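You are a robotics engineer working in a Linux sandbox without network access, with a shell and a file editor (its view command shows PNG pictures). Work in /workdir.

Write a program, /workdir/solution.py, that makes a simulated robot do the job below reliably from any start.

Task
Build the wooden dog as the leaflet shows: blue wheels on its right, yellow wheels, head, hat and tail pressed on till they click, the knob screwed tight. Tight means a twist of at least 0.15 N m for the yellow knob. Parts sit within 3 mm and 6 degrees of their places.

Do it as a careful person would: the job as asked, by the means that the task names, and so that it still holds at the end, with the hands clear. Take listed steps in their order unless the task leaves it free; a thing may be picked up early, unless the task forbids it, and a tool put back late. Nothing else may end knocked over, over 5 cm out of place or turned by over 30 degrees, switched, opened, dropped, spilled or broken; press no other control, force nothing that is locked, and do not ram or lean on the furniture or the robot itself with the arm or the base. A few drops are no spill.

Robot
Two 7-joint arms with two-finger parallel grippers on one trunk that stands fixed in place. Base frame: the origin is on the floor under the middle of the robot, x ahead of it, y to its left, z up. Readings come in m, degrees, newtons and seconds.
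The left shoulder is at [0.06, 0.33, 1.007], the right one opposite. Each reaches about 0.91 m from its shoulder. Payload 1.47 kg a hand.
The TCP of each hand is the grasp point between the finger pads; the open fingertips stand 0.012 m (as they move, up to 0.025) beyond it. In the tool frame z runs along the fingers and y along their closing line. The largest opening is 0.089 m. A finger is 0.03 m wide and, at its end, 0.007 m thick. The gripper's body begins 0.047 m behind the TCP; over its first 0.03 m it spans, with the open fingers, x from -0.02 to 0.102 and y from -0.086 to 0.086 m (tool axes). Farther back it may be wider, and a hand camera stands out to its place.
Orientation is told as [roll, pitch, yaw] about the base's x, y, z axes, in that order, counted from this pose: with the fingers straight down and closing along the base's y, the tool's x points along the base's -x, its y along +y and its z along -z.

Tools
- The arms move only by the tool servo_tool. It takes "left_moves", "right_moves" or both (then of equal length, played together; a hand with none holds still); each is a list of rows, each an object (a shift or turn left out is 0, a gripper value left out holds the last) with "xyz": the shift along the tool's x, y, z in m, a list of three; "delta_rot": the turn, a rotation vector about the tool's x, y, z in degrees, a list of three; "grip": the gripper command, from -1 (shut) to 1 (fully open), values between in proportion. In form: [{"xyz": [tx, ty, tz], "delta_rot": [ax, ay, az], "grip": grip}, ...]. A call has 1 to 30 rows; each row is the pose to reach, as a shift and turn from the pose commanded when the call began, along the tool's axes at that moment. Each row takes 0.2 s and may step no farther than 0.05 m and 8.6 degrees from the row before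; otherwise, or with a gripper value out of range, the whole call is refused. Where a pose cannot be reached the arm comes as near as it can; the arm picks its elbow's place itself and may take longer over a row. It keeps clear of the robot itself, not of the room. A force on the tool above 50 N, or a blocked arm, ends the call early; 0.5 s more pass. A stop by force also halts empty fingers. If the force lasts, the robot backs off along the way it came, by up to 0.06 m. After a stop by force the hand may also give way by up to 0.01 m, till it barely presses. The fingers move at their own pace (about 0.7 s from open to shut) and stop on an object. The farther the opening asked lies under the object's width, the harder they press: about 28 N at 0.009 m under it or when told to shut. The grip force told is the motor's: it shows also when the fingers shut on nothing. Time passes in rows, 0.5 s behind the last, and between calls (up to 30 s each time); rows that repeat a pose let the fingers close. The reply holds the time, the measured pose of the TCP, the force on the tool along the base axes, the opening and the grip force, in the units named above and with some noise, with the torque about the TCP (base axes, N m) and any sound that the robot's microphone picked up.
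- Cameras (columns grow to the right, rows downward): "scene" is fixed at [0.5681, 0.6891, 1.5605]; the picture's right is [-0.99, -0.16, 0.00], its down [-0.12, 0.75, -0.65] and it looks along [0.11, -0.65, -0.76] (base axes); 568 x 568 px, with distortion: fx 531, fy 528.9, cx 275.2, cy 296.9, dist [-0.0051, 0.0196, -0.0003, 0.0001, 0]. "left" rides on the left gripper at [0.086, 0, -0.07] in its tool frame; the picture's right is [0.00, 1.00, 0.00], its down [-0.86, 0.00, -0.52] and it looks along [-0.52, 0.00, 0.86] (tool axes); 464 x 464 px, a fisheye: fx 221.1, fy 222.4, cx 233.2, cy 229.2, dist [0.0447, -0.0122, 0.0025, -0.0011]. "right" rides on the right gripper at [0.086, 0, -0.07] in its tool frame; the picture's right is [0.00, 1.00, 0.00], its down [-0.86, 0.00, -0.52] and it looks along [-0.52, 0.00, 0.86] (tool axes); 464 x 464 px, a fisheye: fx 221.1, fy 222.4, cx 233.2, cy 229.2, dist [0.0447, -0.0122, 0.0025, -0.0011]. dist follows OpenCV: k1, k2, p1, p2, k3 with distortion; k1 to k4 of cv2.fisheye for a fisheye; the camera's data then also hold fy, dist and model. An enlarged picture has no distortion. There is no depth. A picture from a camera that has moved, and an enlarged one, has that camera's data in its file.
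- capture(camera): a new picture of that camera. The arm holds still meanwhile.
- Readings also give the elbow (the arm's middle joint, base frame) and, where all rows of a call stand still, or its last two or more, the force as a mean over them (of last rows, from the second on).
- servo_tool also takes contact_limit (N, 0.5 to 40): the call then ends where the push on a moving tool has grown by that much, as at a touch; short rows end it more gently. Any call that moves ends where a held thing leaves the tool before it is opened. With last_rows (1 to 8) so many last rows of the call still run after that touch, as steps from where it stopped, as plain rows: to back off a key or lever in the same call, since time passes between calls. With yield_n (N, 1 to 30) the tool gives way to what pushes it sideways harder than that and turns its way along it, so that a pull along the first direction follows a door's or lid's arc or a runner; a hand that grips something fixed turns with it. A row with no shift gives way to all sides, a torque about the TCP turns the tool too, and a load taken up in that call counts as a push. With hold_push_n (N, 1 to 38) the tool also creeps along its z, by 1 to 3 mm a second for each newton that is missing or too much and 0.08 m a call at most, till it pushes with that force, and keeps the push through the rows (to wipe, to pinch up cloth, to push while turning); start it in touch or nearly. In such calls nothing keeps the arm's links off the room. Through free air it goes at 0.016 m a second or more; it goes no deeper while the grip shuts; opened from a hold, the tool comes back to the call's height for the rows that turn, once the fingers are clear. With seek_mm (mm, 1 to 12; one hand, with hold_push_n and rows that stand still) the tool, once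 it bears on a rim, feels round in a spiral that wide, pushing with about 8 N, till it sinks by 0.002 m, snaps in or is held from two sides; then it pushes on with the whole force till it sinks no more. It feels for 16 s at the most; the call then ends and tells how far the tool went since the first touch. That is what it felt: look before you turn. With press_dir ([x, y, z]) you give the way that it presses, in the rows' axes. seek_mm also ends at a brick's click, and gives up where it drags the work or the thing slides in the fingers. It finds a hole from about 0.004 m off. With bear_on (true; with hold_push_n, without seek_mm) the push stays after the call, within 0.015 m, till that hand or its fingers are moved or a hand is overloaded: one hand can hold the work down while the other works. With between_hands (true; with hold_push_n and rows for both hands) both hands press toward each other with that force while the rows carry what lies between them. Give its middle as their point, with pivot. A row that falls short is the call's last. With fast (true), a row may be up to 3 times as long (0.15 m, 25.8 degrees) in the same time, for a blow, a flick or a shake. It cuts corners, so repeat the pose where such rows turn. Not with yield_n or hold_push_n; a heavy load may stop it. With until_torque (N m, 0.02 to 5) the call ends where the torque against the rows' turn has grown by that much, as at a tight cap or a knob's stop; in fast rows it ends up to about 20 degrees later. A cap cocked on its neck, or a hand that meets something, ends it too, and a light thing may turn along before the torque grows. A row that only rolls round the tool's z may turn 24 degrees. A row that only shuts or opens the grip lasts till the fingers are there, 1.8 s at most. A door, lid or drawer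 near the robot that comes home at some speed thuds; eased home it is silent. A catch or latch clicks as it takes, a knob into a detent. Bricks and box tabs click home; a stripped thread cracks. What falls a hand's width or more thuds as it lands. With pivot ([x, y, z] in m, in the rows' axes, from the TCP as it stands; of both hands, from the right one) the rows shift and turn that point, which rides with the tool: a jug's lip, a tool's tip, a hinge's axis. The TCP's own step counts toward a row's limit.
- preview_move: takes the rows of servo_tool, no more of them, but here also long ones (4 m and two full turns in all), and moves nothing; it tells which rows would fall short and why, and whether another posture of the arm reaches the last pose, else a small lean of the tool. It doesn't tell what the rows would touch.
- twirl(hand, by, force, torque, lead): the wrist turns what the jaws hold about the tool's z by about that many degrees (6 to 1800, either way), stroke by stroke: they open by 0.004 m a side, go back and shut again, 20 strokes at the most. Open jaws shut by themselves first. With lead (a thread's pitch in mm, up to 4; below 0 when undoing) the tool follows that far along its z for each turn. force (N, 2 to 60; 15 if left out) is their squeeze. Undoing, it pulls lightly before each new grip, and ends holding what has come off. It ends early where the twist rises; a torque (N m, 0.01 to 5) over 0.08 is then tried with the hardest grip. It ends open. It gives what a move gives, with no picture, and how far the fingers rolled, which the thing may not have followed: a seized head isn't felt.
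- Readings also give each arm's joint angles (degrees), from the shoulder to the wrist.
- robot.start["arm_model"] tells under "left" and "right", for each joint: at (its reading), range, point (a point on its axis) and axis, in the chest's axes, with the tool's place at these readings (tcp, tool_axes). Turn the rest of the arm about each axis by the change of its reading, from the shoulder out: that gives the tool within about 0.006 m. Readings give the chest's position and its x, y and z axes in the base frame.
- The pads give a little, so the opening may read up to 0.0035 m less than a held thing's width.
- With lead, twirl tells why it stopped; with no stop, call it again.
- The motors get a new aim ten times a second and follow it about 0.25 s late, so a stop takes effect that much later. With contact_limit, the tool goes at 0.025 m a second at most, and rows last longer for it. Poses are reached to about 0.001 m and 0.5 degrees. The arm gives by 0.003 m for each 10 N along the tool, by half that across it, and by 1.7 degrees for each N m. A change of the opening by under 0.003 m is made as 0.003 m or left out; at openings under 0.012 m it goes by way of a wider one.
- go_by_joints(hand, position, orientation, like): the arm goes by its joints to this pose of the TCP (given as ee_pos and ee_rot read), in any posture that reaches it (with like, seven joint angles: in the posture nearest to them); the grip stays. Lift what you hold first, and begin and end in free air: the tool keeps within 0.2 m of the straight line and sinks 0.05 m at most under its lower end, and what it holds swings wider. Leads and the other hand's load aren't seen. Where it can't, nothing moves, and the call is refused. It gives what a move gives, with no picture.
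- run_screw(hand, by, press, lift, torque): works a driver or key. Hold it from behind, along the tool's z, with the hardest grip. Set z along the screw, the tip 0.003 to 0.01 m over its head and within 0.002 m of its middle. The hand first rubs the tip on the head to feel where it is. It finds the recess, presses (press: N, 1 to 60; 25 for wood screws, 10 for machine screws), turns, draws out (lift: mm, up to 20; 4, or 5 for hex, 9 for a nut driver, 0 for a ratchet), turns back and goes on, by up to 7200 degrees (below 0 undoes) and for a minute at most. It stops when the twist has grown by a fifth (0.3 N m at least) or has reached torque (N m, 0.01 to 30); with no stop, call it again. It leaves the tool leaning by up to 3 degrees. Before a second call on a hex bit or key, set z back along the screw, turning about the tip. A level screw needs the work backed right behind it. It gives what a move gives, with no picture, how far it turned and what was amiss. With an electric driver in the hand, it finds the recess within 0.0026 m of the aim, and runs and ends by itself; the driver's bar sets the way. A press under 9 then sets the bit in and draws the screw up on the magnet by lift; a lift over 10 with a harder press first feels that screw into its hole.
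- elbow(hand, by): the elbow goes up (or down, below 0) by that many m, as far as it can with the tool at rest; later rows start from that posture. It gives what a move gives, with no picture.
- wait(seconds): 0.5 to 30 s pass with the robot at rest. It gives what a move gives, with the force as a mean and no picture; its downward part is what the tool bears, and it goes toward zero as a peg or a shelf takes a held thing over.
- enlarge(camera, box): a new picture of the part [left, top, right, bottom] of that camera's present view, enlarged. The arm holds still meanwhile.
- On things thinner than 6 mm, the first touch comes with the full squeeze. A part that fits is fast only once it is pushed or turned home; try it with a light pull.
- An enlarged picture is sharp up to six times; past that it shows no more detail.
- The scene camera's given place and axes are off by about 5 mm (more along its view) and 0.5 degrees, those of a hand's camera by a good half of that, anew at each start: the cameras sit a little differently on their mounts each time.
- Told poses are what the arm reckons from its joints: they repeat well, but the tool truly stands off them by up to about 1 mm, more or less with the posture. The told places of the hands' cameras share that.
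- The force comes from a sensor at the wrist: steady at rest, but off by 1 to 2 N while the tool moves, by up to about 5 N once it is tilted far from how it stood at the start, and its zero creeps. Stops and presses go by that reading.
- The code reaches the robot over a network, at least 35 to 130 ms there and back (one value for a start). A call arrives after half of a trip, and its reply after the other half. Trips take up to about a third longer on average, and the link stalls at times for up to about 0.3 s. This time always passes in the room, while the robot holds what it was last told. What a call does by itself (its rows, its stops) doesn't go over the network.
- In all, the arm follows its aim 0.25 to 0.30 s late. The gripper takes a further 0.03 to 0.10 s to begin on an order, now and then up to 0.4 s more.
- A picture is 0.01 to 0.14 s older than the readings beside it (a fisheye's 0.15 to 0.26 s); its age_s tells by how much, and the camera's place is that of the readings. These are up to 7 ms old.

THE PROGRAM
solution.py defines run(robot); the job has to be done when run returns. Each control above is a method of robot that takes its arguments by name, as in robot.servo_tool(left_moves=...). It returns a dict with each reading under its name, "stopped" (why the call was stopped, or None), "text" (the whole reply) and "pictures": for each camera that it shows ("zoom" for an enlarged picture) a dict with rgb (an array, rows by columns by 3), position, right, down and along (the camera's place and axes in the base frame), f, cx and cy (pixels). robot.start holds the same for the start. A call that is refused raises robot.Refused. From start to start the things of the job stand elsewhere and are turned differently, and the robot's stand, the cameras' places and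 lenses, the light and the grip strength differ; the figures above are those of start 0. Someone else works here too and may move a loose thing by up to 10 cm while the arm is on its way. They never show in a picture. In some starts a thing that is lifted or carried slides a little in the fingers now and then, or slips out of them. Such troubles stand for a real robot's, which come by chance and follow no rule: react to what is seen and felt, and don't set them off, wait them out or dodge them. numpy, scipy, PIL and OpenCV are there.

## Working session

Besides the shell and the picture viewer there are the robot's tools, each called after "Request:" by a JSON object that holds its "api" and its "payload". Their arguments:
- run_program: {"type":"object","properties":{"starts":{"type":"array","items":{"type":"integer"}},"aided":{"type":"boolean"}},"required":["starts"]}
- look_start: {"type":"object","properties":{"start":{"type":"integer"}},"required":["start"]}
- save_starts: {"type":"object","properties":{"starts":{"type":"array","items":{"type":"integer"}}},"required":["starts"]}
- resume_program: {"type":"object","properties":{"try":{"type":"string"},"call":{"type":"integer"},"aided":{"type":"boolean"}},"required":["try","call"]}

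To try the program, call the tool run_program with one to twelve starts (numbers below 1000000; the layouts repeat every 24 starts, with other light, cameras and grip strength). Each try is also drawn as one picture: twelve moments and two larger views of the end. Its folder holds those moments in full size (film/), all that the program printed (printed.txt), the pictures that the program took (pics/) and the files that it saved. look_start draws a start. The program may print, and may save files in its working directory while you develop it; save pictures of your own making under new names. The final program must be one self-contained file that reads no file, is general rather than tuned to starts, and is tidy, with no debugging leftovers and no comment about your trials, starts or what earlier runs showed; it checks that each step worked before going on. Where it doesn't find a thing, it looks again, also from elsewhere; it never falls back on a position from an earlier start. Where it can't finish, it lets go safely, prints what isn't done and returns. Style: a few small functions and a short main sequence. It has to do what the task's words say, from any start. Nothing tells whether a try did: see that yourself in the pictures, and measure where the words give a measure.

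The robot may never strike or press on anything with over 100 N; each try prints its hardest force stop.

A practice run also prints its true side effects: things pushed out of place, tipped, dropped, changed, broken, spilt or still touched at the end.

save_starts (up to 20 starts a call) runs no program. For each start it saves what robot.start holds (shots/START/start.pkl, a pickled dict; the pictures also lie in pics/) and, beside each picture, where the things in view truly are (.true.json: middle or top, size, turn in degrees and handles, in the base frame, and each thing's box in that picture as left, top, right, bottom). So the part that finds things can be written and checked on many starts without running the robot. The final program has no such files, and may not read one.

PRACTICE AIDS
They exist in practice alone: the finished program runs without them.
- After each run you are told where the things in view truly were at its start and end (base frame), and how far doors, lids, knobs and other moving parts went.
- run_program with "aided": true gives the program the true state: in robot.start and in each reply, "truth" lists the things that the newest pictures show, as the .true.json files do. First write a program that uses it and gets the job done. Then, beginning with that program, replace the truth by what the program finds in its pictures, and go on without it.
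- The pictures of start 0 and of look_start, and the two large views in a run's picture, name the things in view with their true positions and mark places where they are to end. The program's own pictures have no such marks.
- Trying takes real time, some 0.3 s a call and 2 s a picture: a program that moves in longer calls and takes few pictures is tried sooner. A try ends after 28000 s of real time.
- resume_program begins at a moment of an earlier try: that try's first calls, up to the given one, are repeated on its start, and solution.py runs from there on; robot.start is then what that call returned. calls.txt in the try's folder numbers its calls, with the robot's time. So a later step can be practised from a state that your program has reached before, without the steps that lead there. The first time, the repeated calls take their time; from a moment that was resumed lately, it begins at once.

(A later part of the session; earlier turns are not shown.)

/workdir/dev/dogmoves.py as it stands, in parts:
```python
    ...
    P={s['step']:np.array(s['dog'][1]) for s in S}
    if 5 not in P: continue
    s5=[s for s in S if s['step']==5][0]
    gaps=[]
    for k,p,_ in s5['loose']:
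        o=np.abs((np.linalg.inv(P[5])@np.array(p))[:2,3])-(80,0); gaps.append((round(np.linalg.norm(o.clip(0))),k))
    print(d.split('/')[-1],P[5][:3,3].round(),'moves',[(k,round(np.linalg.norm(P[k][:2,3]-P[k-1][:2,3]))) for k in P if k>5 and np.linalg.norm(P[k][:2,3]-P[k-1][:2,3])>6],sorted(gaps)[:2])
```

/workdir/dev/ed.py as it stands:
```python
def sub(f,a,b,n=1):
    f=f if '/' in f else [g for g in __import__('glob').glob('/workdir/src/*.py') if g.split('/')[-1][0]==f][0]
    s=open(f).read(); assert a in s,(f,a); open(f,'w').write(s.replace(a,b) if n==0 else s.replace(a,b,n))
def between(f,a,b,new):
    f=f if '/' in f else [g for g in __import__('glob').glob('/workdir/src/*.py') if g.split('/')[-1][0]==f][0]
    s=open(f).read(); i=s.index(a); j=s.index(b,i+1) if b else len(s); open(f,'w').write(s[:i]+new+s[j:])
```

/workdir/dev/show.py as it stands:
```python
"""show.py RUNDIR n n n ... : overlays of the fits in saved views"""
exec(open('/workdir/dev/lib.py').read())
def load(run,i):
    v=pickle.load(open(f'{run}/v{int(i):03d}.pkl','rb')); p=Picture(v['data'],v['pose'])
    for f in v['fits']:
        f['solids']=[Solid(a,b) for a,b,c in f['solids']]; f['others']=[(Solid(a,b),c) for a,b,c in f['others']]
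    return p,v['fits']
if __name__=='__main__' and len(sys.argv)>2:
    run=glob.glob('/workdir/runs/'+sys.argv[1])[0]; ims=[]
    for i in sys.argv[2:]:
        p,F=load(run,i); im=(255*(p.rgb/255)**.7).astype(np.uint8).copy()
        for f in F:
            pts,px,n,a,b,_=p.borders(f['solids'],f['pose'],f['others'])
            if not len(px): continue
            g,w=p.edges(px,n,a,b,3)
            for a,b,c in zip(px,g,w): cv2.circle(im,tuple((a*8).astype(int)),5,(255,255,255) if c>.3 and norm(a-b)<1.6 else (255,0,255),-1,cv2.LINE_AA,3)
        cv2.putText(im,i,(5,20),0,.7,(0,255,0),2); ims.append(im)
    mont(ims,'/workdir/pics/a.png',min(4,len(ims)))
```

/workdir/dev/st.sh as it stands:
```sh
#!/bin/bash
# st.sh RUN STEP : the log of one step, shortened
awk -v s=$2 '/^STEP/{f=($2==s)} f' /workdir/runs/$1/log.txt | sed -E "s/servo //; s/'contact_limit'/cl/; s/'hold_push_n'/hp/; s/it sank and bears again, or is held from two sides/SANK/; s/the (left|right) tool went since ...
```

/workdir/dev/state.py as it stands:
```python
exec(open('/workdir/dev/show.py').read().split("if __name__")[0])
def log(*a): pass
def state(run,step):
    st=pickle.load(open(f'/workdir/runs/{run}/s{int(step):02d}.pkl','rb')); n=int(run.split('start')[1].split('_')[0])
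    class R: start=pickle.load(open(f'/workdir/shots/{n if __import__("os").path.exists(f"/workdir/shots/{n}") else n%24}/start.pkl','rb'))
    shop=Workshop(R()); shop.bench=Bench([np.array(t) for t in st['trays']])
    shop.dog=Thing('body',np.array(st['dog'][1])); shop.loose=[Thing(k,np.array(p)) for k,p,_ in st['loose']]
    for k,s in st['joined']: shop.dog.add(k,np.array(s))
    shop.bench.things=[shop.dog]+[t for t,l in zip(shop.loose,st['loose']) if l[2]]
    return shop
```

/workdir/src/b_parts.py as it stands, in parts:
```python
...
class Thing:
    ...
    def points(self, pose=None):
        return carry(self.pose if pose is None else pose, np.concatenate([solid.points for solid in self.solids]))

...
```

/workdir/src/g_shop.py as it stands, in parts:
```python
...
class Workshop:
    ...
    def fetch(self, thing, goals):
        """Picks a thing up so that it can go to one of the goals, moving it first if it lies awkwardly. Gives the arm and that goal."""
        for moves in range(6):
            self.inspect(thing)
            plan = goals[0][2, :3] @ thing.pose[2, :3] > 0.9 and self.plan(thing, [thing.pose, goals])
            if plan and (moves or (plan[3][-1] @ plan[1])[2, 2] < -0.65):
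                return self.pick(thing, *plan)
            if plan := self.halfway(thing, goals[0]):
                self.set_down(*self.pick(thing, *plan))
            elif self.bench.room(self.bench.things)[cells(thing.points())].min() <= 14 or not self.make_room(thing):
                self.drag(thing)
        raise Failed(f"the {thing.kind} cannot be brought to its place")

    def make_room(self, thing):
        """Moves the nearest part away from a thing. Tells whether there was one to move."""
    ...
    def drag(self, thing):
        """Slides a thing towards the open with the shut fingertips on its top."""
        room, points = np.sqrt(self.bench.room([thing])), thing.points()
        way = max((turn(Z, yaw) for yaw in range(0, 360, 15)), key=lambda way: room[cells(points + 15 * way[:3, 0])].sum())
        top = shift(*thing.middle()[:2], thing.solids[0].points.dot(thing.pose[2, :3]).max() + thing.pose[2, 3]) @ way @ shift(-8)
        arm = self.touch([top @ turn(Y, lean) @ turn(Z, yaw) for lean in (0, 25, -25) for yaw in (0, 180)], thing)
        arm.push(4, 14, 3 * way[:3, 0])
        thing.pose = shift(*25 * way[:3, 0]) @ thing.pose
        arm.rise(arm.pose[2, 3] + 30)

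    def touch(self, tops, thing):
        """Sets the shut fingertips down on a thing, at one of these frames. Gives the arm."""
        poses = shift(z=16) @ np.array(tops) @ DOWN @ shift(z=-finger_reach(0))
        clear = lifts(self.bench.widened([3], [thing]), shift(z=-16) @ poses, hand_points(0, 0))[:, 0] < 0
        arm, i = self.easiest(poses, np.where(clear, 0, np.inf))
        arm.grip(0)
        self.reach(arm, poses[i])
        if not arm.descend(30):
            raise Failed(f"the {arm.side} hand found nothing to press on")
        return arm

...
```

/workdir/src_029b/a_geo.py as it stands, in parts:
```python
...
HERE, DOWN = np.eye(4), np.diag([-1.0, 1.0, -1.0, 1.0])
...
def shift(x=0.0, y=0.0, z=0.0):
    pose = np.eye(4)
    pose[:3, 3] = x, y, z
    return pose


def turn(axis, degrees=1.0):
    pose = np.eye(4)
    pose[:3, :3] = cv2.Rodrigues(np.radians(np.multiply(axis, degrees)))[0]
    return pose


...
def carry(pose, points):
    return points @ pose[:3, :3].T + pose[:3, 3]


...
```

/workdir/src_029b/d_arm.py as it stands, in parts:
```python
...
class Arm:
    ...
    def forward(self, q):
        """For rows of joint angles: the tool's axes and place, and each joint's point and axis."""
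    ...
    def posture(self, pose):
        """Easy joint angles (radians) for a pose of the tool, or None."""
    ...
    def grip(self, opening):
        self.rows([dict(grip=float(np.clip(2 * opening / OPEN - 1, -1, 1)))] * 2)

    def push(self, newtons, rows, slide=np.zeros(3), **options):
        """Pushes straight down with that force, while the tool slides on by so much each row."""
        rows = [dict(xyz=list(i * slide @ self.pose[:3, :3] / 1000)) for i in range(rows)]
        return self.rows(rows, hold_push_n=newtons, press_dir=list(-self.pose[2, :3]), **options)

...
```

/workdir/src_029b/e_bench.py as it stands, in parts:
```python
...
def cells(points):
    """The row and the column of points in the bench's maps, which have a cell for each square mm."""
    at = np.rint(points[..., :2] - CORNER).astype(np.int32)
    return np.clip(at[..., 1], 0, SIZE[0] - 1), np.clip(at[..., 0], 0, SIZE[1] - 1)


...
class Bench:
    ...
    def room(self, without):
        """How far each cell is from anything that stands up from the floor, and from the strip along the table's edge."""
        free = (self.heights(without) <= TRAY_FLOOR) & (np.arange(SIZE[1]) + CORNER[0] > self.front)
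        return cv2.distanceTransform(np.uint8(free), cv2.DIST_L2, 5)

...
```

```bash
cd /workdir && dev/st.sh 032_start82 10 150 | grep -v "fit \|search \(hat\|tail\|body\)" | awk '/v60 search/{f=1} f' | head -60; dev/st.sh 032_start82 10 150 | sed -n 18,32p
```

```text
 v60 search head 0.70 [662.96 -66.67 751.24] up [-0.66  0.01 -0.75]
 DRAG head
 #1290 t3582 r {cl: 6} [672.  -96.6 802.4] F [0.4, 0.2, 0.4] w0.0 g23  
 #1291 t3586 r {cl: 3} [672.3 -96.  788.6] F [0.7, -0.1, 1.0] w0.0 g23 12: TOUCH 
 #1292 t3589 r {hp: 4} [653.4 -63.1 790.3] F [1.3, -1.6, 4.0] w0.0 g23  
 v61 search head 0.70 [647.52 -45.29 752.92] up [-0.57  0.   -0.82]
 PICK head right lean 10 -> 68 w46 tcp [-5.15  0.   12.95] to [ 604.   -198.32  754.19] [ 0.68  0.   -0.73]
 #1302 t3636 r {cl: 6} [647.  -56.6 745.1] F [0.3, 0.0, 0.4] w57.2 g0  
 #1306 t3644 r {cl: 6} [ 603.6 -193.6  766.2] F [0.3, 0.1, -0.5] w46.0 g28  
 #1310 t3648 r {cl: 4} [ 604.2 -193.8  746.3] F [0.4, 0.1, -0.4] w46.0 g28  
 #1315 t3654 r {cl: 3} [ 603.8 -194.1  744.1] F [0.5, 0.5, 0.8] w46.0 g27 5: TOUCH 
 v63 search head 0.61 [ 603.94 -191.09  757.59] up [ 0.55  0.   -0.83]
 PICK head right lean 65 -> 30 w71 tcp [11.5  -8.79  3.84] to [ 596. -163.  733.] [ 0. -1.  0.]
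 #1326 t3699 r {cl: 6} [ 595.1 -179.3  761.4] F [0.1, -0.2, -0.1] w83.2 g0  
MISHAP the grip on the head missed
 v64 search head 0.61 [ 608.46 -188.7   733.92] up [1. 0. 0.]
 v64 search ears 0.64 [709.75 -78.37 705.01] up [-0.  0.  1.]
 v68 search head 0.73 [ 607.87 -187.55  734.38] up [1.   0.01 0.01]
 PICK head left lean 44 -> 45 w46 tcp [ 8.62  0.   32.62] to [ 596.  -184.   710.1] [0. 0. 1.]
 #1357 t3796 l {cl: 6} [ 611.8 -154.7  743.1] F [0.7, 0.5, -1.9] w56.8 g0  
 #1365 t3811 l {cl: 4} [ 596.  -175.8  748.7] F [1.2, -0.1, -2.3] w46.0 g28  
 #1370 t3819 l {cl: 3} [ 599.6 -177.5  745.4] F [0.7, 0.2, -2.2] w46.0 g28  the left forearm leant on something, up to 23 N
 #1371 t3820 l  [ 600.9 -177.1  746.9] F [0.7, -0.4, -1.7] w57.6 g0  the left forearm leant on something, up to 23 N
 #1372 t3822 l  [ 597.2 -176.8  795.9] F [0.5, 0.1, -1.5] w57.6 g0  the left forearm leant on something, up to 23 N
 v70 search head 0.79 [ 600.43 -185.28  709.96] up [ 0. -0.  1.]
 PICK head right lean 15 -> 15 w46 tcp [-3.15  0.   35.77] to [576.31 159.23 777.48] [ 0.   -0.01  1.  ]
 #1385 t3859 r {cl: 6} [ 600.7 -188.4  745.6] F [0.1, 0.1, 0.1] w58.4 g0  
 #1387 t3865 r  [579.4 119.4 868.9] F [-0.1, 0.8, -0.6] w46.0 g28  right hand out of reach, approached as far as the arm can: row 17 (row 17: joint 1 
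 #1388 t3866 r  [579.3 119.9 868.9] F [0.1, 0.0, -0.5] w46.0 g28  right hand out of reach, approached as far as the arm can: row 1 (row 1: joint 1 at 
 #1389 t3867 r  [580.1 117.8 879. ] F [0.2, -0.1, -0.6] w46.0 g28  right hand out of reach, approached as far as the arm can: row 1 (row 1: joint 1 at
 UNWOUND right
 #1394 t3881 r {cl: 6} [576.  155.5 836.4] F [0.3, 0.1, -0.4] w46.0 g28  
 #1400 t3888 r {cl: 3} [578.5 157.1 828.3] F [0.1, 0.1, -0.4] w46.0 g28  
 #1405 t3895 r {cl: 5} [578.7 157.8 816.5] F [0.4, -0.3, 0.9] w46.0 g28 12: TOUCH 
 SEATED head True [0.47 0.22 2.04 0.34 0.45 0.75]
 #1418 t3919 l {cl: 3} [579.2 160.4 859.1] F [-0.1, 0.1, 0.0] w0.0 g22 14: TOUCH 
 #1419 t3920 l {hp: 8} [580.7 160.3 858.1] F [-0.8, 0.8, 7.2] w0.0 g22  
 #1420 t3922 l {hp: 12} [580.3 159.7 857.5] F [-2.5, 1.9, 11.5] w0.0 g22  heard: snap
 DRAG head
 #799 t1721 l {cl: 6} [664.8 -77.8 802.2] F [1.0, -0.1, -1.2] w0.0 g23  
 #800 t1723 l {cl: 3} [664.8 -77.9 795.9] F [0.8, 0.1, -0.4] w0.0 g22 7: TOUCH 
 #801 t1727 l {hp: 4} [644.8 -44.1 774.7] F [0.6, 0.1, -1.0] w0.0 g22  
 v9 search head 0.67 [665.39 -65.88 752.07] up [-0.67  0.   -0.75]
 DRAG head
 #811 t1768 l {cl: 6} [664.1 -78.1 803.7] F [0.9, -0.3, -0.9] w0.0 g22  
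 #812 t1770 l {cl: 3} [664.  -78.5 796.1] F [0.8, 0.4, -0.8] w0.0 g22 8: TOUCH 
 #813 t1773 l {hp: 4} [644.5 -43.5 774.9] F [0.7, 0.0, -0.5] w0.0 g21  
 v10 search head 0.68 [665.37 -65.85 752.37] up [-0.67  0.   -0.74]
 DRAG head
 #823 t1815 l {cl: 6} [664.8 -78.5 803.8] F [0.6, -0.2, -0.6] w0.0 g21  
 #824 t1817 l {cl: 3} [665.1 -78.9 796.6] F [0.6, 0.3, -0.6] w0.0 g21 9: TOUCH 
 #825 t1820 l {hp: 4} [645.1 -44.6 774.3] F [0.7, 0.1, -1.4] w0.0 g21  
 v11 search head 0.71 [665.19 -65.84 752.65] up [-0.68  0.   -0.73]
```

```bash
cd /workdir && grep -c "leant" runs/0[123]*/log.txt | grep -v ":0"; grep -h "leant" runs/0[12]*/log.txt | cut -c1-220 | awk '!s[$NF $(NF-1) $(NF-7) $(NF-8)]++' | head; grep -n -A14 "v68 search" runs/032_start82/log.txt | cut -c1-230; ls runs/032_start82/film runs/032_start82/pics | head -30
```

```text
runs/032_start82/log.txt:3
226:    v68 search head 0.73 [ 607.87 -187.55  734.38] up [1.   0.01 0.01]
227-    PICK head left lean 44 -> 45 w46 tcp [ 8.62  0.   32.62] to [ 596.  -184.   710.1] [0. 0. 1.]
228-     #1357 t3796 servo l {'contact_limit': 6} [ 611.8 -154.7  743.1] F [0.7, 0.5, -1.9] T [-0.27, 0.15, -0.09] w56.8 g0  
229-    v69 fit red 7 share 0.78 at [ 596.14 -184.03  733.62] moved [ 0.15 -0.04 -0.97 -0.36 -0.35 -0.05]
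230-     #1365 t3811 servo l {'contact_limit': 4} [ 596.  -175.8  748.7] F [1.2, -0.1, -2.3] T [-0.19, 0.17, -0.14] w46.0 g28  
231-     #1370 t3819 servo l {'contact_limit': 3} [ 599.6 -177.5  745.4] F [0.7, 0.2, -2.2] T [-0.21, 0.12, -0.1] w46.0 g28  the left forearm leant on something, up to 23 N
232-     #1371 t3820 servo l  [ 600.9 -177.1  746.9] F [0.7, -0.4, -1.7] T [-0.16, 0.12, -0.1] w57.6 g0  the left forearm leant on something, up to 23 N
233-     #1372 t3822 servo l  [ 597.2 -176.8  795.9] F [0.5, 0.1, -1.5] T [-0.19, 0.09, -0.07] w57.6 g0  the left forearm leant on something, up to 23 N
234-    v70 search head 0.79 [ 600.43 -185.28  709.96] up [ 0. -0.  1.]
235-    PICK head right lean 15 -> 15 w46 tcp [-3.15  0.   35.77] to [576.31 159.23 777.48] [ 0.   -0.01  1.  ]
236-     #1385 t3859 servo r {'contact_limit': 6} [ 600.7 -188.4  745.6] F [0.1, 0.1, 0.1] T [-0.04, 0.03, -0.06] w58.4 g0  
237-     #1387 t3865 servo r  [579.4 119.4 868.9] F [-0.1, 0.8, -0.6] T [-0.12, 0.02, -0.05] w46.0 g28  right hand out of reach, approached as far as the arm can: row 17 (row 17: joint 1 at its end (1 is at the shoulder); short by
238-     #1388 t3866 servo r  [579.3 119.9 868.9] F [0.1, 0.0, -0.5] T [-0.03, 0.03, -0.05] w46.0 g28  right hand out of reach, approached as far as the arm can: row 1 (row 1: joint 1 at its end (1 is at the shoulder); short by 0.
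239-     #1389 t3867 servo r  [580.1 117.8 879. ] F [0.2, -0.1, -0.6] T [-0.02, 0.05, -0.05] w46.0 g28  right hand out of reach, approached as far as the arm can: row 1 (row 1: joint 1 at its end (1 is at the shoulder); short by 0
240-    UNWOUND right
runs/032_start82/film:
00_0s.png
01_106s.png
02_193s.png
03_406s.png
04_626s.png
05_1097s.png
06_1363s.png
07_1907s.png
08_2356s.png
09_3272s.png
10_3842s.png
11_4261s.png

runs/032_start82/pics:
1000_zoom.json
1000_zoom.png
1014_zoom.json
1014_zoom.png
1029_zoom.json
1029_zoom.png
1043_zoom.json
1043_zoom.png
1058_zoom.json
1058_zoom.png
1072_zoom.json
1072_zoom.png
1087_zoom.json
1087_zoom.png
1104_zoom.json
```

```bash
cd /workdir && python - <<'E'
exec(open('/workdir/dev/state.py').read())
shop=state('029_start82',10); arm=shop.arms[0]
for roll in (0,180):
    pose=shift(599,-177,745)@turn(Z,90)@turn(Y,45)@turn(Z,roll)@DOWN
    q=arm.posture(pose); print(pose[:3,2],None if q is None else np.degrees(q)); 
    if q is not None: print(arm.forward(q[None])[2][0])
E
```

```text
[-0.   -0.71 -0.71] [  49.15   61.33  -20.4    73.03   84.71   47.94 -109.22]
[[  59.8   330.   1007.  ]
 [  59.8   330.   1007.  ]
 [ 227.88  135.54 1147.56]
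 [ 257.2   129.68 1104.43]
 [ 527.26  -20.12  937.17]
 [ 527.26  -20.12  937.17]
 [ 599.    -71.05  850.9 ]]
[-0.   -0.71 -0.71] [ 49.15  61.32 -20.4   73.03  84.7   47.94  70.79]
[[  59.8   330.   1007.  ]
 [  59.8   330.   1007.  ]
 [ 227.86  135.53 1147.57]
 [ 257.19  129.67 1104.43]
 [ 527.25  -20.16  937.2 ]
 [ 527.25  -20.16  937.2 ]
 [ 599.    -71.1   850.95]]
```

View /workdir/runs/032_start82/film/10_3842s.png

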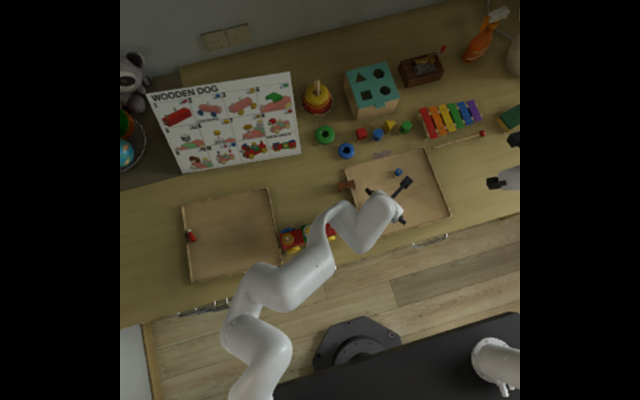

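```bash
cd /workdir && grep -c "DRAG " runs/02[678]_*/log.txt | grep -v ":0"; grep -h "DRAGGED" runs/02[5-9]*/log.txt | cut -c1-150 | sort | head -40; for r in 029_start72 027_start48; do dev/st.sh $r 13 130 | grep -v "fit " | head -14; done
```

```text
runs/026_start10/log.txt:2
runs/026_start6/log.txt:2
runs/027_start50/log.txt:1
runs/027_start51/log.txt:1
runs/027_start52/log.txt:7
runs/027_start54/log.txt:1
runs/027_start55/log.txt:2
runs/027_start59/log.txt:1
DRAGGED ears [-35.16   0.48   0.29] meant [-25.   0.   0.] up [ 0. -0.  1.] [0. 0. 1.]
DRAGGED head [36.34 -8.85  0.13] meant [24.15 -6.47  0.  ] up [ 0. -1. -0.] [ 0. -1. -0.]
DRAGGED knob [  2.   -26.07   0.25] meant [  0. -25.   0.] up [-0. -0.  1.] [-0. -0.  1.]
DRAGGED saddle [ 6.56 10.41  0.05] meant [ 0. 25.  0.] up [ 0.   -0.01  1.  ] [-0.    0.01  1.  ]
DRAGGED saddle [-16.1  -32.33   0.03] meant [-12.5  -21.65   0.  ] up [-0.   -0.01  1.  ] [ 0. -0.  1.]
DRAGGED saddle [-9.96 -1.92 -6.9 ] meant [-25.   0.   0.] up [-0.    0.01  1.  ] [-0.01  0.49  0.87]
DRAGGED saddle [2.55 0.44 0.21] meant [25.  0.  0.] up [-0.  0.  1.] [-0.    0.01  1.  ]
DRAGGED saddle [23.49 -0.46  0.68] meant [25.  0.  0.] up [0.   0.01 1.  ] [0.   0.01 1.  ]
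DRAGGED saddle [27.99 -5.91  0.11] meant [24.15 -6.47  0.  ] up [ 0. -0.  1.] [-0. -0.  1.]
DRAGGED saddle [34.49  7.32  0.09] meant [24.15  6.47  0.  ] up [0. 0. 1.] [ 0. -0.  1.]
DRAGGED tail [  9.13 -29.96   0.17] meant [  0. -25.   0.] up [-0.99  0.   -0.1 ] [-0.99  0.   -0.1 ]
DRAGGED tail [ -0.78 -22.99  -0.2 ] meant [  0. -25.   0.] up [-0.99  0.   -0.1 ] [-0.99 -0.   -0.1 ]
DRAGGED tail [-12.42 -12.74  11.55] meant [-12.5  -21.65   0.  ] up [-0.  0.  1.] [-0.99 -0.   -0.1 ]
DRAGGED tail [-19.21   1.53  11.69] meant [-25.   0.   0.] up [ 0. -0.  1.] [-0.99 -0.   -0.1 ]
DRAGGED yellow wheel [ -4.8  -27.27   0.02] meant [ -6.47 -24.15   0.  ] up [-0. -0.  1.] [ 0. -0.  1.]
DRAGGED yellow wheel [16.23 25.83  0.3 ] meant [12.5  21.65  0.  ] up [ 0. -0.  1.] [ 0. -0.  1.]
DRAGGED yellow wheel [26.16  4.2   0.14] meant [24.15  6.47  0.  ] up [0. 0. 1.] [0. 0. 1.]
STEP 13 putting the tail on call 995
INJECT drag tail
 v114 search tail 0.83 [683.79 409.03 722.04] up [-0.99  0.   -0.1 ]
 DRAG tail
 #1005 t2042 l {cl: 3} [700.  415.  754.2] F [0.4, 0.2, 0.3] w0.0 g23 16: TOUCH 
 #1006 t2046 l {hp: 4} [700.7 375.9 754.2] F [-1.0, -0.1, 4.0] w0.0 g23  
 v115 search tail 0.84 [683.02 386.04 721.84] up [-0.99 -0.   -0.1 ]
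DRAGGED tail [ -0.78 -22.99  -0.2 ] meant [  0. -25.   0.] up [-0.99  0.   -0.1 ] [-0.99 -0.   -0.1 ]
 v116 search tail 0.84 [682.94 386.44 721.85] up [-0.99 -0.   -0.1 ]
 PICK tail left lean 0 -> 0 w48 tcp [-16.74   0.    22.03] to [636.35 302.47 721.8 ] [-0.99  0.   -0.1 ]
 #1021 t2087 l {cl: 6} [706.7 386.8 736.4] F [0.4, 0.3, 0.0] w60.4 g0  
 #1028 t2099 l {cl: 4} [625.8 280.8 741.5] F [0.4, 0.4, -0.3] w48.8 g28  
 #1033 t2106 l {cl: 3} [626.2 281.5 736.1] F [0.5, 0.2, 0.0] w48.8 g28 8: TOUCH 
 v118 search tail 0.87 [636.43 302.71 722.21] up [-0.99  0.   -0.11]
```

```bash
cd /workdir && cat > /tmp/e3.py <<'E'
exec(open('/workdir/dev/ed.py').read())
sub('g','''            elif self.bench.room(self.bench.things)[cells(thing.points())].min() <= 14 or not self.make_room(thing):
                self.drag(thing)
''','''                continue
            by_rim = self.bench.room(self.bench.things)[cells(thing.points())].min() < 14
            if (by_rim and moves % 2 == 0) or not self.make_room(thing):
                self.drag(thing)
''')
between('g','''        room, points = np.sqrt''','''        arm.push(4, 14''','''        room, points = np.sqrt(self.bench.room([thing])), carry(thing.pose, thing.solids[0].points)
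        way = max((turn(Z, yaw) for yaw in range(0, 360, 15)), key=lambda way: room[cells(thing.points() + 15 * way[:3, 0])].sum())
        top = shift(*points[points[:, 2] > points[:, 2].max() - 3].mean(0)) @ way @ shift(-8)
        arm = self.touch([top @ turn(X, lean) @ turn(Z, yaw) for lean in (0, 22, -22) for yaw in (0, 180)], thing)
''')
sub('g','''np.where(clear, 0, np.inf))
        arm.grip(0)''','''np.where(clear, 20 * (1 + poses[:, 2, 2]), np.inf))
        arm.grip(0)''')
E
python /tmp/e3.py; sed -n '/def fetch/,/def ease/p' src/g_shop.py; python dev/mk.py trace resume=029_start82:10
```

```text
    def fetch(self, thing, goals):
        """Picks a thing up so that it can go to one of the goals, moving it first if it lies awkwardly. Gives the arm and that goal."""
        for moves in range(6):
            self.inspect(thing)
            plan = goals[0][2, :3] @ thing.pose[2, :3] > 0.9 and self.plan(thing, [thing.pose, goals])
            if plan and (moves or (plan[3][-1] @ plan[1])[2, 2] < -0.65):
                return self.pick(thing, *plan)
            if plan := self.halfway(thing, goals[0]):
                self.set_down(*self.pick(thing, *plan))
                continue
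            by_rim = self.bench.room(self.bench.things)[cells(thing.points())].min() < 14
            if (by_rim and moves % 2 == 0) or not self.make_room(thing):
                self.drag(thing)
        raise Failed(f"the {thing.kind} cannot be brought to its place")

    def make_room(self, thing):
        """Moves the nearest part away from a thing. Tells whether there was one to move."""
        for other in sorted((other for other in self.loose if other is not thing and other in self.bench.things), key=thing.gap):
            if thing.gap(other) < 110:
                self.inspect(other)
                if plan := self.halfway(other, other.pose):
                    self.set_down(*self.pick(other, *plan))
                    return True
        return False

    def drag(self, thing):
        """Slides a thing towards the open with the shut fingertips on its top."""
        room, points = np.sqrt(self.bench.room([thing])), carry(thing.pose, thing.solids[0].points)
        way = max((turn(Z, yaw) for yaw in range(0, 360, 15)), key=lambda way: room[cells(thing.points() + 15 * way[:3, 0])].sum())
        top = shift(*points[points[:, 2] > points[:, 2].max() - 3].mean(0)) @ way @ shift(-8)
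        arm = self.touch([top @ turn(X, lean) @ turn(Z, yaw) for lean in (0, 22, -22) for yaw in (0, 180)], thing)
        arm.push(4, 14, 3 * way[:3, 0])
        thing.pose = shift(*25 * way[:3, 0]) @ thing.pose
        arm.rise(arm.pose[2, 3] + 30)

    def touch(self, tops, thing):
        """Sets the shut fingertips down on a thing, at one of these frames. Gives the arm."""
        poses = shift(z=16) @ np.array(tops) @ DOWN @ shift(z=-finger_reach(0))
        clear = lifts(self.bench.widened([3], [thing]), shift(z=-16) @ poses, hand_points(0, 0))[:, 0] < 0
        arm, i = self.easiest(poses, np.where(clear, 20 * (1 + poses[:, 2, 2]), np.inf))
        arm.grip(0)
        self.reach(arm, poses[i])
        if not arm.descend(30):
            raise Failed(f"the {arm.side} hand found nothing to press on")
        return arm

    def ease(self, thing, pinch, stages, arms=None):
call 735 putting the head on
```

Request:
{"api": "resume_program", "payload": {"try": "029_start82", "call": 776}}

```text
start 82: the program ran to its end; ended at 2317 s after 395 calls; force stops 0; side effects: none; picture: runs/033_start82/film.png
truly, at the start (base frame, m): wooden dog body middle [0.634, 0.069, 0.751], turned -72.0 degrees; blue wheel with axle middle [0.739, 0.23, 0.747], turned 59.0 degrees; blue wheel with axle middle [0.717, 0.334, 0.747], turned -94.0 degrees; gold dog collar middle [0.476, 0.289, 0.71], turned -153.0 degrees; pair of dog ears middle [0.702, -0.078, 0.725], turned 4.0 degrees; green saddle middle [0.611, -0.486, 0.715], turned 75.0 degrees; little drum middle [0.623, -0.345, 0.723], turned -53.0 degrees; yellow wheel middle [0.556, 0.269, 0.717], turned 32.0 degrees; yellow wheel middle [0.571, 0.36, 0.717], turned 111.0 degrees;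 wooden dog head middle [0.61, -0.163, 0.733], turned 29.0 degrees; yellow knob middle [0.697, -0.431, 0.716], turned -169.0 degrees; wooden dog tail middle [0.691, 0.464, 0.719], turned 15.0 degrees; little blue hat middle [0.706, -0.268, 0.723], turned 173.0 degrees; tray of wheels middle [0.657, 0.338, 0.712], turned -94.0 degrees; left birch drawer middle [0.631, 0.094, 0.591], slid to 0.0 (shut 0.0, open 0.304); tray of dog parts middle [0.64, -0.24, 0.712], turned -90.0 degrees
truly, at the end (base frame, m): wooden dog body middle [0.577, 0.053, 0.762], turned 90.0 degrees; blue wheel with axle middle [0.573, 0.113, 0.729], turned 90.0 degrees; blue wheel with axle middle [0.574, -0.007, 0.729], turned -90.0 degrees; gold dog collar middle [0.576, -0.013, 0.771], turned -3.0 degrees; pair of dog ears middle [0.577, -0.013, 0.806], turned 90.0 degrees; green saddle middle [0.576, 0.061, 0.761], turned -90.0 degrees; little drum middle [0.576, 0.061, 0.784], turned -140.0 degrees; yellow wheel middle [0.609, -0.007, 0.729], turned 90.0 degrees; yellow wheel middle [0.608, 0.113, 0.729], turned 91.0 degrees; wooden dog head middle [0.577, -0.023, 0.805], turned 90.0 degrees; yellow knob middle [0.577, 0.061, 0.809], turned -48.0 degrees; wooden dog tail middle [0.577, 0.127, 0.791], turned 64.0 degrees; little blue hat middle [0.576, -0.013, 0.836], turned -164.0 degrees; tray of wheels middle [0.657, 0.338, 0.712], turned -94.0 degrees; left birch drawer middle [0.631, 0.094, 0.591], slid to 0.0 (shut 0.0, open 0.304); tray of dog parts middle [0.64, -0.24, 0.712], turned -90.0 degrees
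truly, parts that move: left birch drawer slides from 0 (shut) to 304 (open) mm: 0 at the start, 0 to 0 on the way, 0 at the end; middle birch drawer slides from 0 (shut) to 304 (open) mm: 0 at the start, 0 to 0 on the way, 0 at the end; top grey drawer slides from 0 (shut) to 296 (open) mm: 0 at the start, 0 to 0 on the way, 0 at the end
Mishap: the head is not where it was
Mishap: the head met something on its way down
```

```bash
cd /workdir; dev/st.sh 033_start82 10 140 | grep -v "search \(hat\|tail\|body\)" | grep -v "^ #" | head -40; grep -c leant runs/033_start82/log.txt; ls -la --time-style=full-iso runs | tail -5
```

```text
STEP 10 putting the head on call 735
 v0 search head 0.00 [ 605.18 -133.5   732.93] up [-0. -1. -0.]
 v1 search head 0.04 [614.01 -89.79 732.95] up [-0. -1. -0.]
MISHAP the head is not where it was
 v2 search head 0.61 [666.95 -65.3  750.63] up [-0.66 -0.   -0.75]
 v2 search ears 0.54 [709.3  -78.32 704.99] up [0. 0. 1.]
 PICK body left lean 1 -> 0 w28 tcp [ -8.     0.   107.79] to [572.  48. 717.] [0. 0. 1.]
 v7 fit red 31 share 0.86 at [571.26  49.98 741.99] moved [ 1.77  0.64  0.08  0.64 -0.25 -0.15]
 v8 search head 0.68 [665.48 -65.53 751.31] up [-0.66  0.   -0.75]
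 DRAG head
 v9 search head 0.69 [661.58 -63.77 755.74] up [-0.71 -0.06 -0.7 ]
 v10 search ears 0.82 [707.26 -77.68 706.6 ] up [0. 0. 1.]
 PICK ears right lean 0 -> 0 w58 tcp [-7.    0.   41.16] to [ 580. -168.  710.] [0. 0. 1.]
 v11 fit brown 4 share 0.73 at [ 580.21 -169.94  738.25] moved [-0.01  1.8   3.11  3.94  0.63 -0.92]
 v12 search head 0.77 [661.59 -63.7  755.65] up [-0.71 -0.06 -0.7 ]
 PICK head right lean 39 -> 60 w46 tcp [-15.63   0.    22.63] to [ 663.95 -176.    730.36] [-0.57  0.    0.82]
 joints right [  80.9   68.7  -63.1  111.4  167.1   18.8 -100.6]
 v13 fit red 7 share 0.84 at [ 664.04 -175.54  755.69] moved [ 0.14 -0.09 -0.11 -0.42  0.27 -0.06]
 v14 fit red 7 share 0.82 at [ 663.74 -175.68  734.26] moved [-0.01  0.02 -0.03  0.06 -0.02 -0.09]
MISHAP the head met something on its way down
 joints right [ 82.9  73.  -64.7 111.6 163.5  19.5 -93.1]
 v15 fit red 7 share 0.84 at [ 664.21 -175.85  755.77] moved [-0.01 -0.03  0.02 -0.08  0.07  0.07]
 v16 fit red 7 share 0.82 at [ 663.6  -175.85  734.88] moved [ 0.02  0.06  0.    0.07 -0.02 -0.04]
 v17 search head 0.79 [ 649.85 -179.33  709.92] up [-0.  0.  1.]
 v17 search ears 0.65 [ 579.89 -167.57  709.98] up [0. 0. 1.]
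 v21 search head 0.82 [ 650.09 -178.12  710.78] up [ 0. -0.  1.]
 PICK head right lean 0 -> 0 w46 tcp [ 0.    0.   36.19] to [571.56 -19.54 777.1 ] [-0. -0.  1.]
 v22 fit red 31 share 0.76 at [573.15  48.71 717.42] moved [0.81 2.22 0.42 0.03 0.38 0.67]
 v23 fit red 7 share 0.78 at [570.97 -19.33 799.3 ] moved [-0.03  0.   -1.91  0.06 -2.42  0.05]
 v24 fit red 31 share 0.70 at [572.78  48.6  717.51] moved [-0.54 -0.1   0.51  0.04  0.6   0.37]
 v25 fit red 7 share 0.90 at [574.03 -17.99 778.92] moved [ 0.3  -0.54 -0.53  0.63 -0.59 -0.34]
 SEATED head True [ 0.55  0.3   1.47  0.6   0.63 -0.33]
 v26 fit red 31 share 0.76 at [573.6   48.66 716.85] moved [ 0.56  0.08 -0.15  0.11 -0.04 -0.28]
0
drwxr-xr-x   4 agent agent 4096 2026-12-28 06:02:50.124609602 +0000 029_start82
drwxr-xr-x   4 agent agent 4096 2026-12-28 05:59:34.304618396 +0000 029_start83
drwxr-xr-x   4 agent agent 4096 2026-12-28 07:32:50.768367065 +0000 031_start81
drwxr-xr-x   4 agent agent 4096 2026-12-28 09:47:13.568004973 +0000 032_start82
drwxr-xr-x   4 agent agent 4096 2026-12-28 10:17:43.963922772 +0000 033_start82
```

```bash
cd /workdir && rm -rf src_034 && cp -r src src_034 && python dev/mk.py && python -c "
import ast,re
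s=open('solution.py').read(); t=ast.parse(s)
names=[n.name for n in ast.walk(t) if isinstance(n,(ast.FunctionDef,ast.ClassDef))]+[x.id for n in t.body if isinstance(n,ast.Assign) for tg in n.targets for x in ast.walk(tg) if isinstance(x,ast.Name)]
print('unused',[n for n in names if len(re.findall(r'\b'+n+r'\b',s))<2])
print(len(s.splitlines()),max(map(len,s.splitlines())))
import solution
"; grep -n "open(\|pickle\|log(\|truth" solution.py | grep -v "np.log(" ; grep -n "print(" solution.py; (python dev/dry.py 0 3 > /tmp/d1.txt 2>&1 & python dev/dry.py 9 10 > /tmp/d2.txt 2>&1; wait; cat /tmp/d1.txt /tmp/d2.txt | cut -c1-420)
```

```text
unused ['run', '__getitem__']
1442 144
1429:            print("Mishap:", failure)
1438:            print("Not done:", ", ".join(name for name, _ in STEPS[done:]))
0 blue:L0.4 blue:L0.5 body:L0.8@708,248 _bod:L0.5@628,539 yell:L0.7 yell:L0.5 body:L0.4@620,0 sadd:R4.5 drum:R0.5 knob:R0.9 brace:L/45,dn,b120,nose-60 coll:L3.4 head:R2.4/30,60 head:R0.7 ears:R1.6 hat:R1.0 _tai:L3.1 _tai:L2.8/66,30 tail:L0.6 61s
3 blue:L0.4 blue:L0.2 body:L0.5@604,32 _bod:L0.4@593,506 yell:L0.6 yell:L0.5 body:L0.4@620,-48 sadd:R1.9 drum:R0.3 knob:R0.7 brace:L/45,dn,b105,nose-75 coll:R0.8 head:R0.5 ears:R2.0/30,30 hat:R0.7 tail:L0.7 29s
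9 blue:L0.4 blue:L0.7/30,30 body:R0.9@676,-8 _bod:L1.0/30,30@670,469 yell:L0.7 yell:L0.8 body:L0.7@668,176 sadd:L1.8 drum:R1.1/30,30 knob:R1.6/30,30 brace:R/45,dn,b-90,nose90 coll:L2.2 head:R2.7/30,60 head:L1.0 ears:R6.1/68,68 ears:R1.1 ears:L1.9/30,30 hat:R2.2/45,45 _tai:L6.4 _tai:L3.0/66,30 tail:L1.2 56s
10 blue:L0.5 blue:L0.4 body:L0.7@635,50 _bod:L0.6@615,600 yell:L0.5 yell:L0.6 body:L0.5@588,48 sadd:R1.5 drum:R0.5 knob:R0.9 brace:L/45,dn,b90,nose90 coll:L0.7 head:R2.6/30,60 head:R0.6 ears:R1.8 hat:R1.0 _tai:L2.0 _tai:L3.1/66,30 tail:L1.2 61s
```

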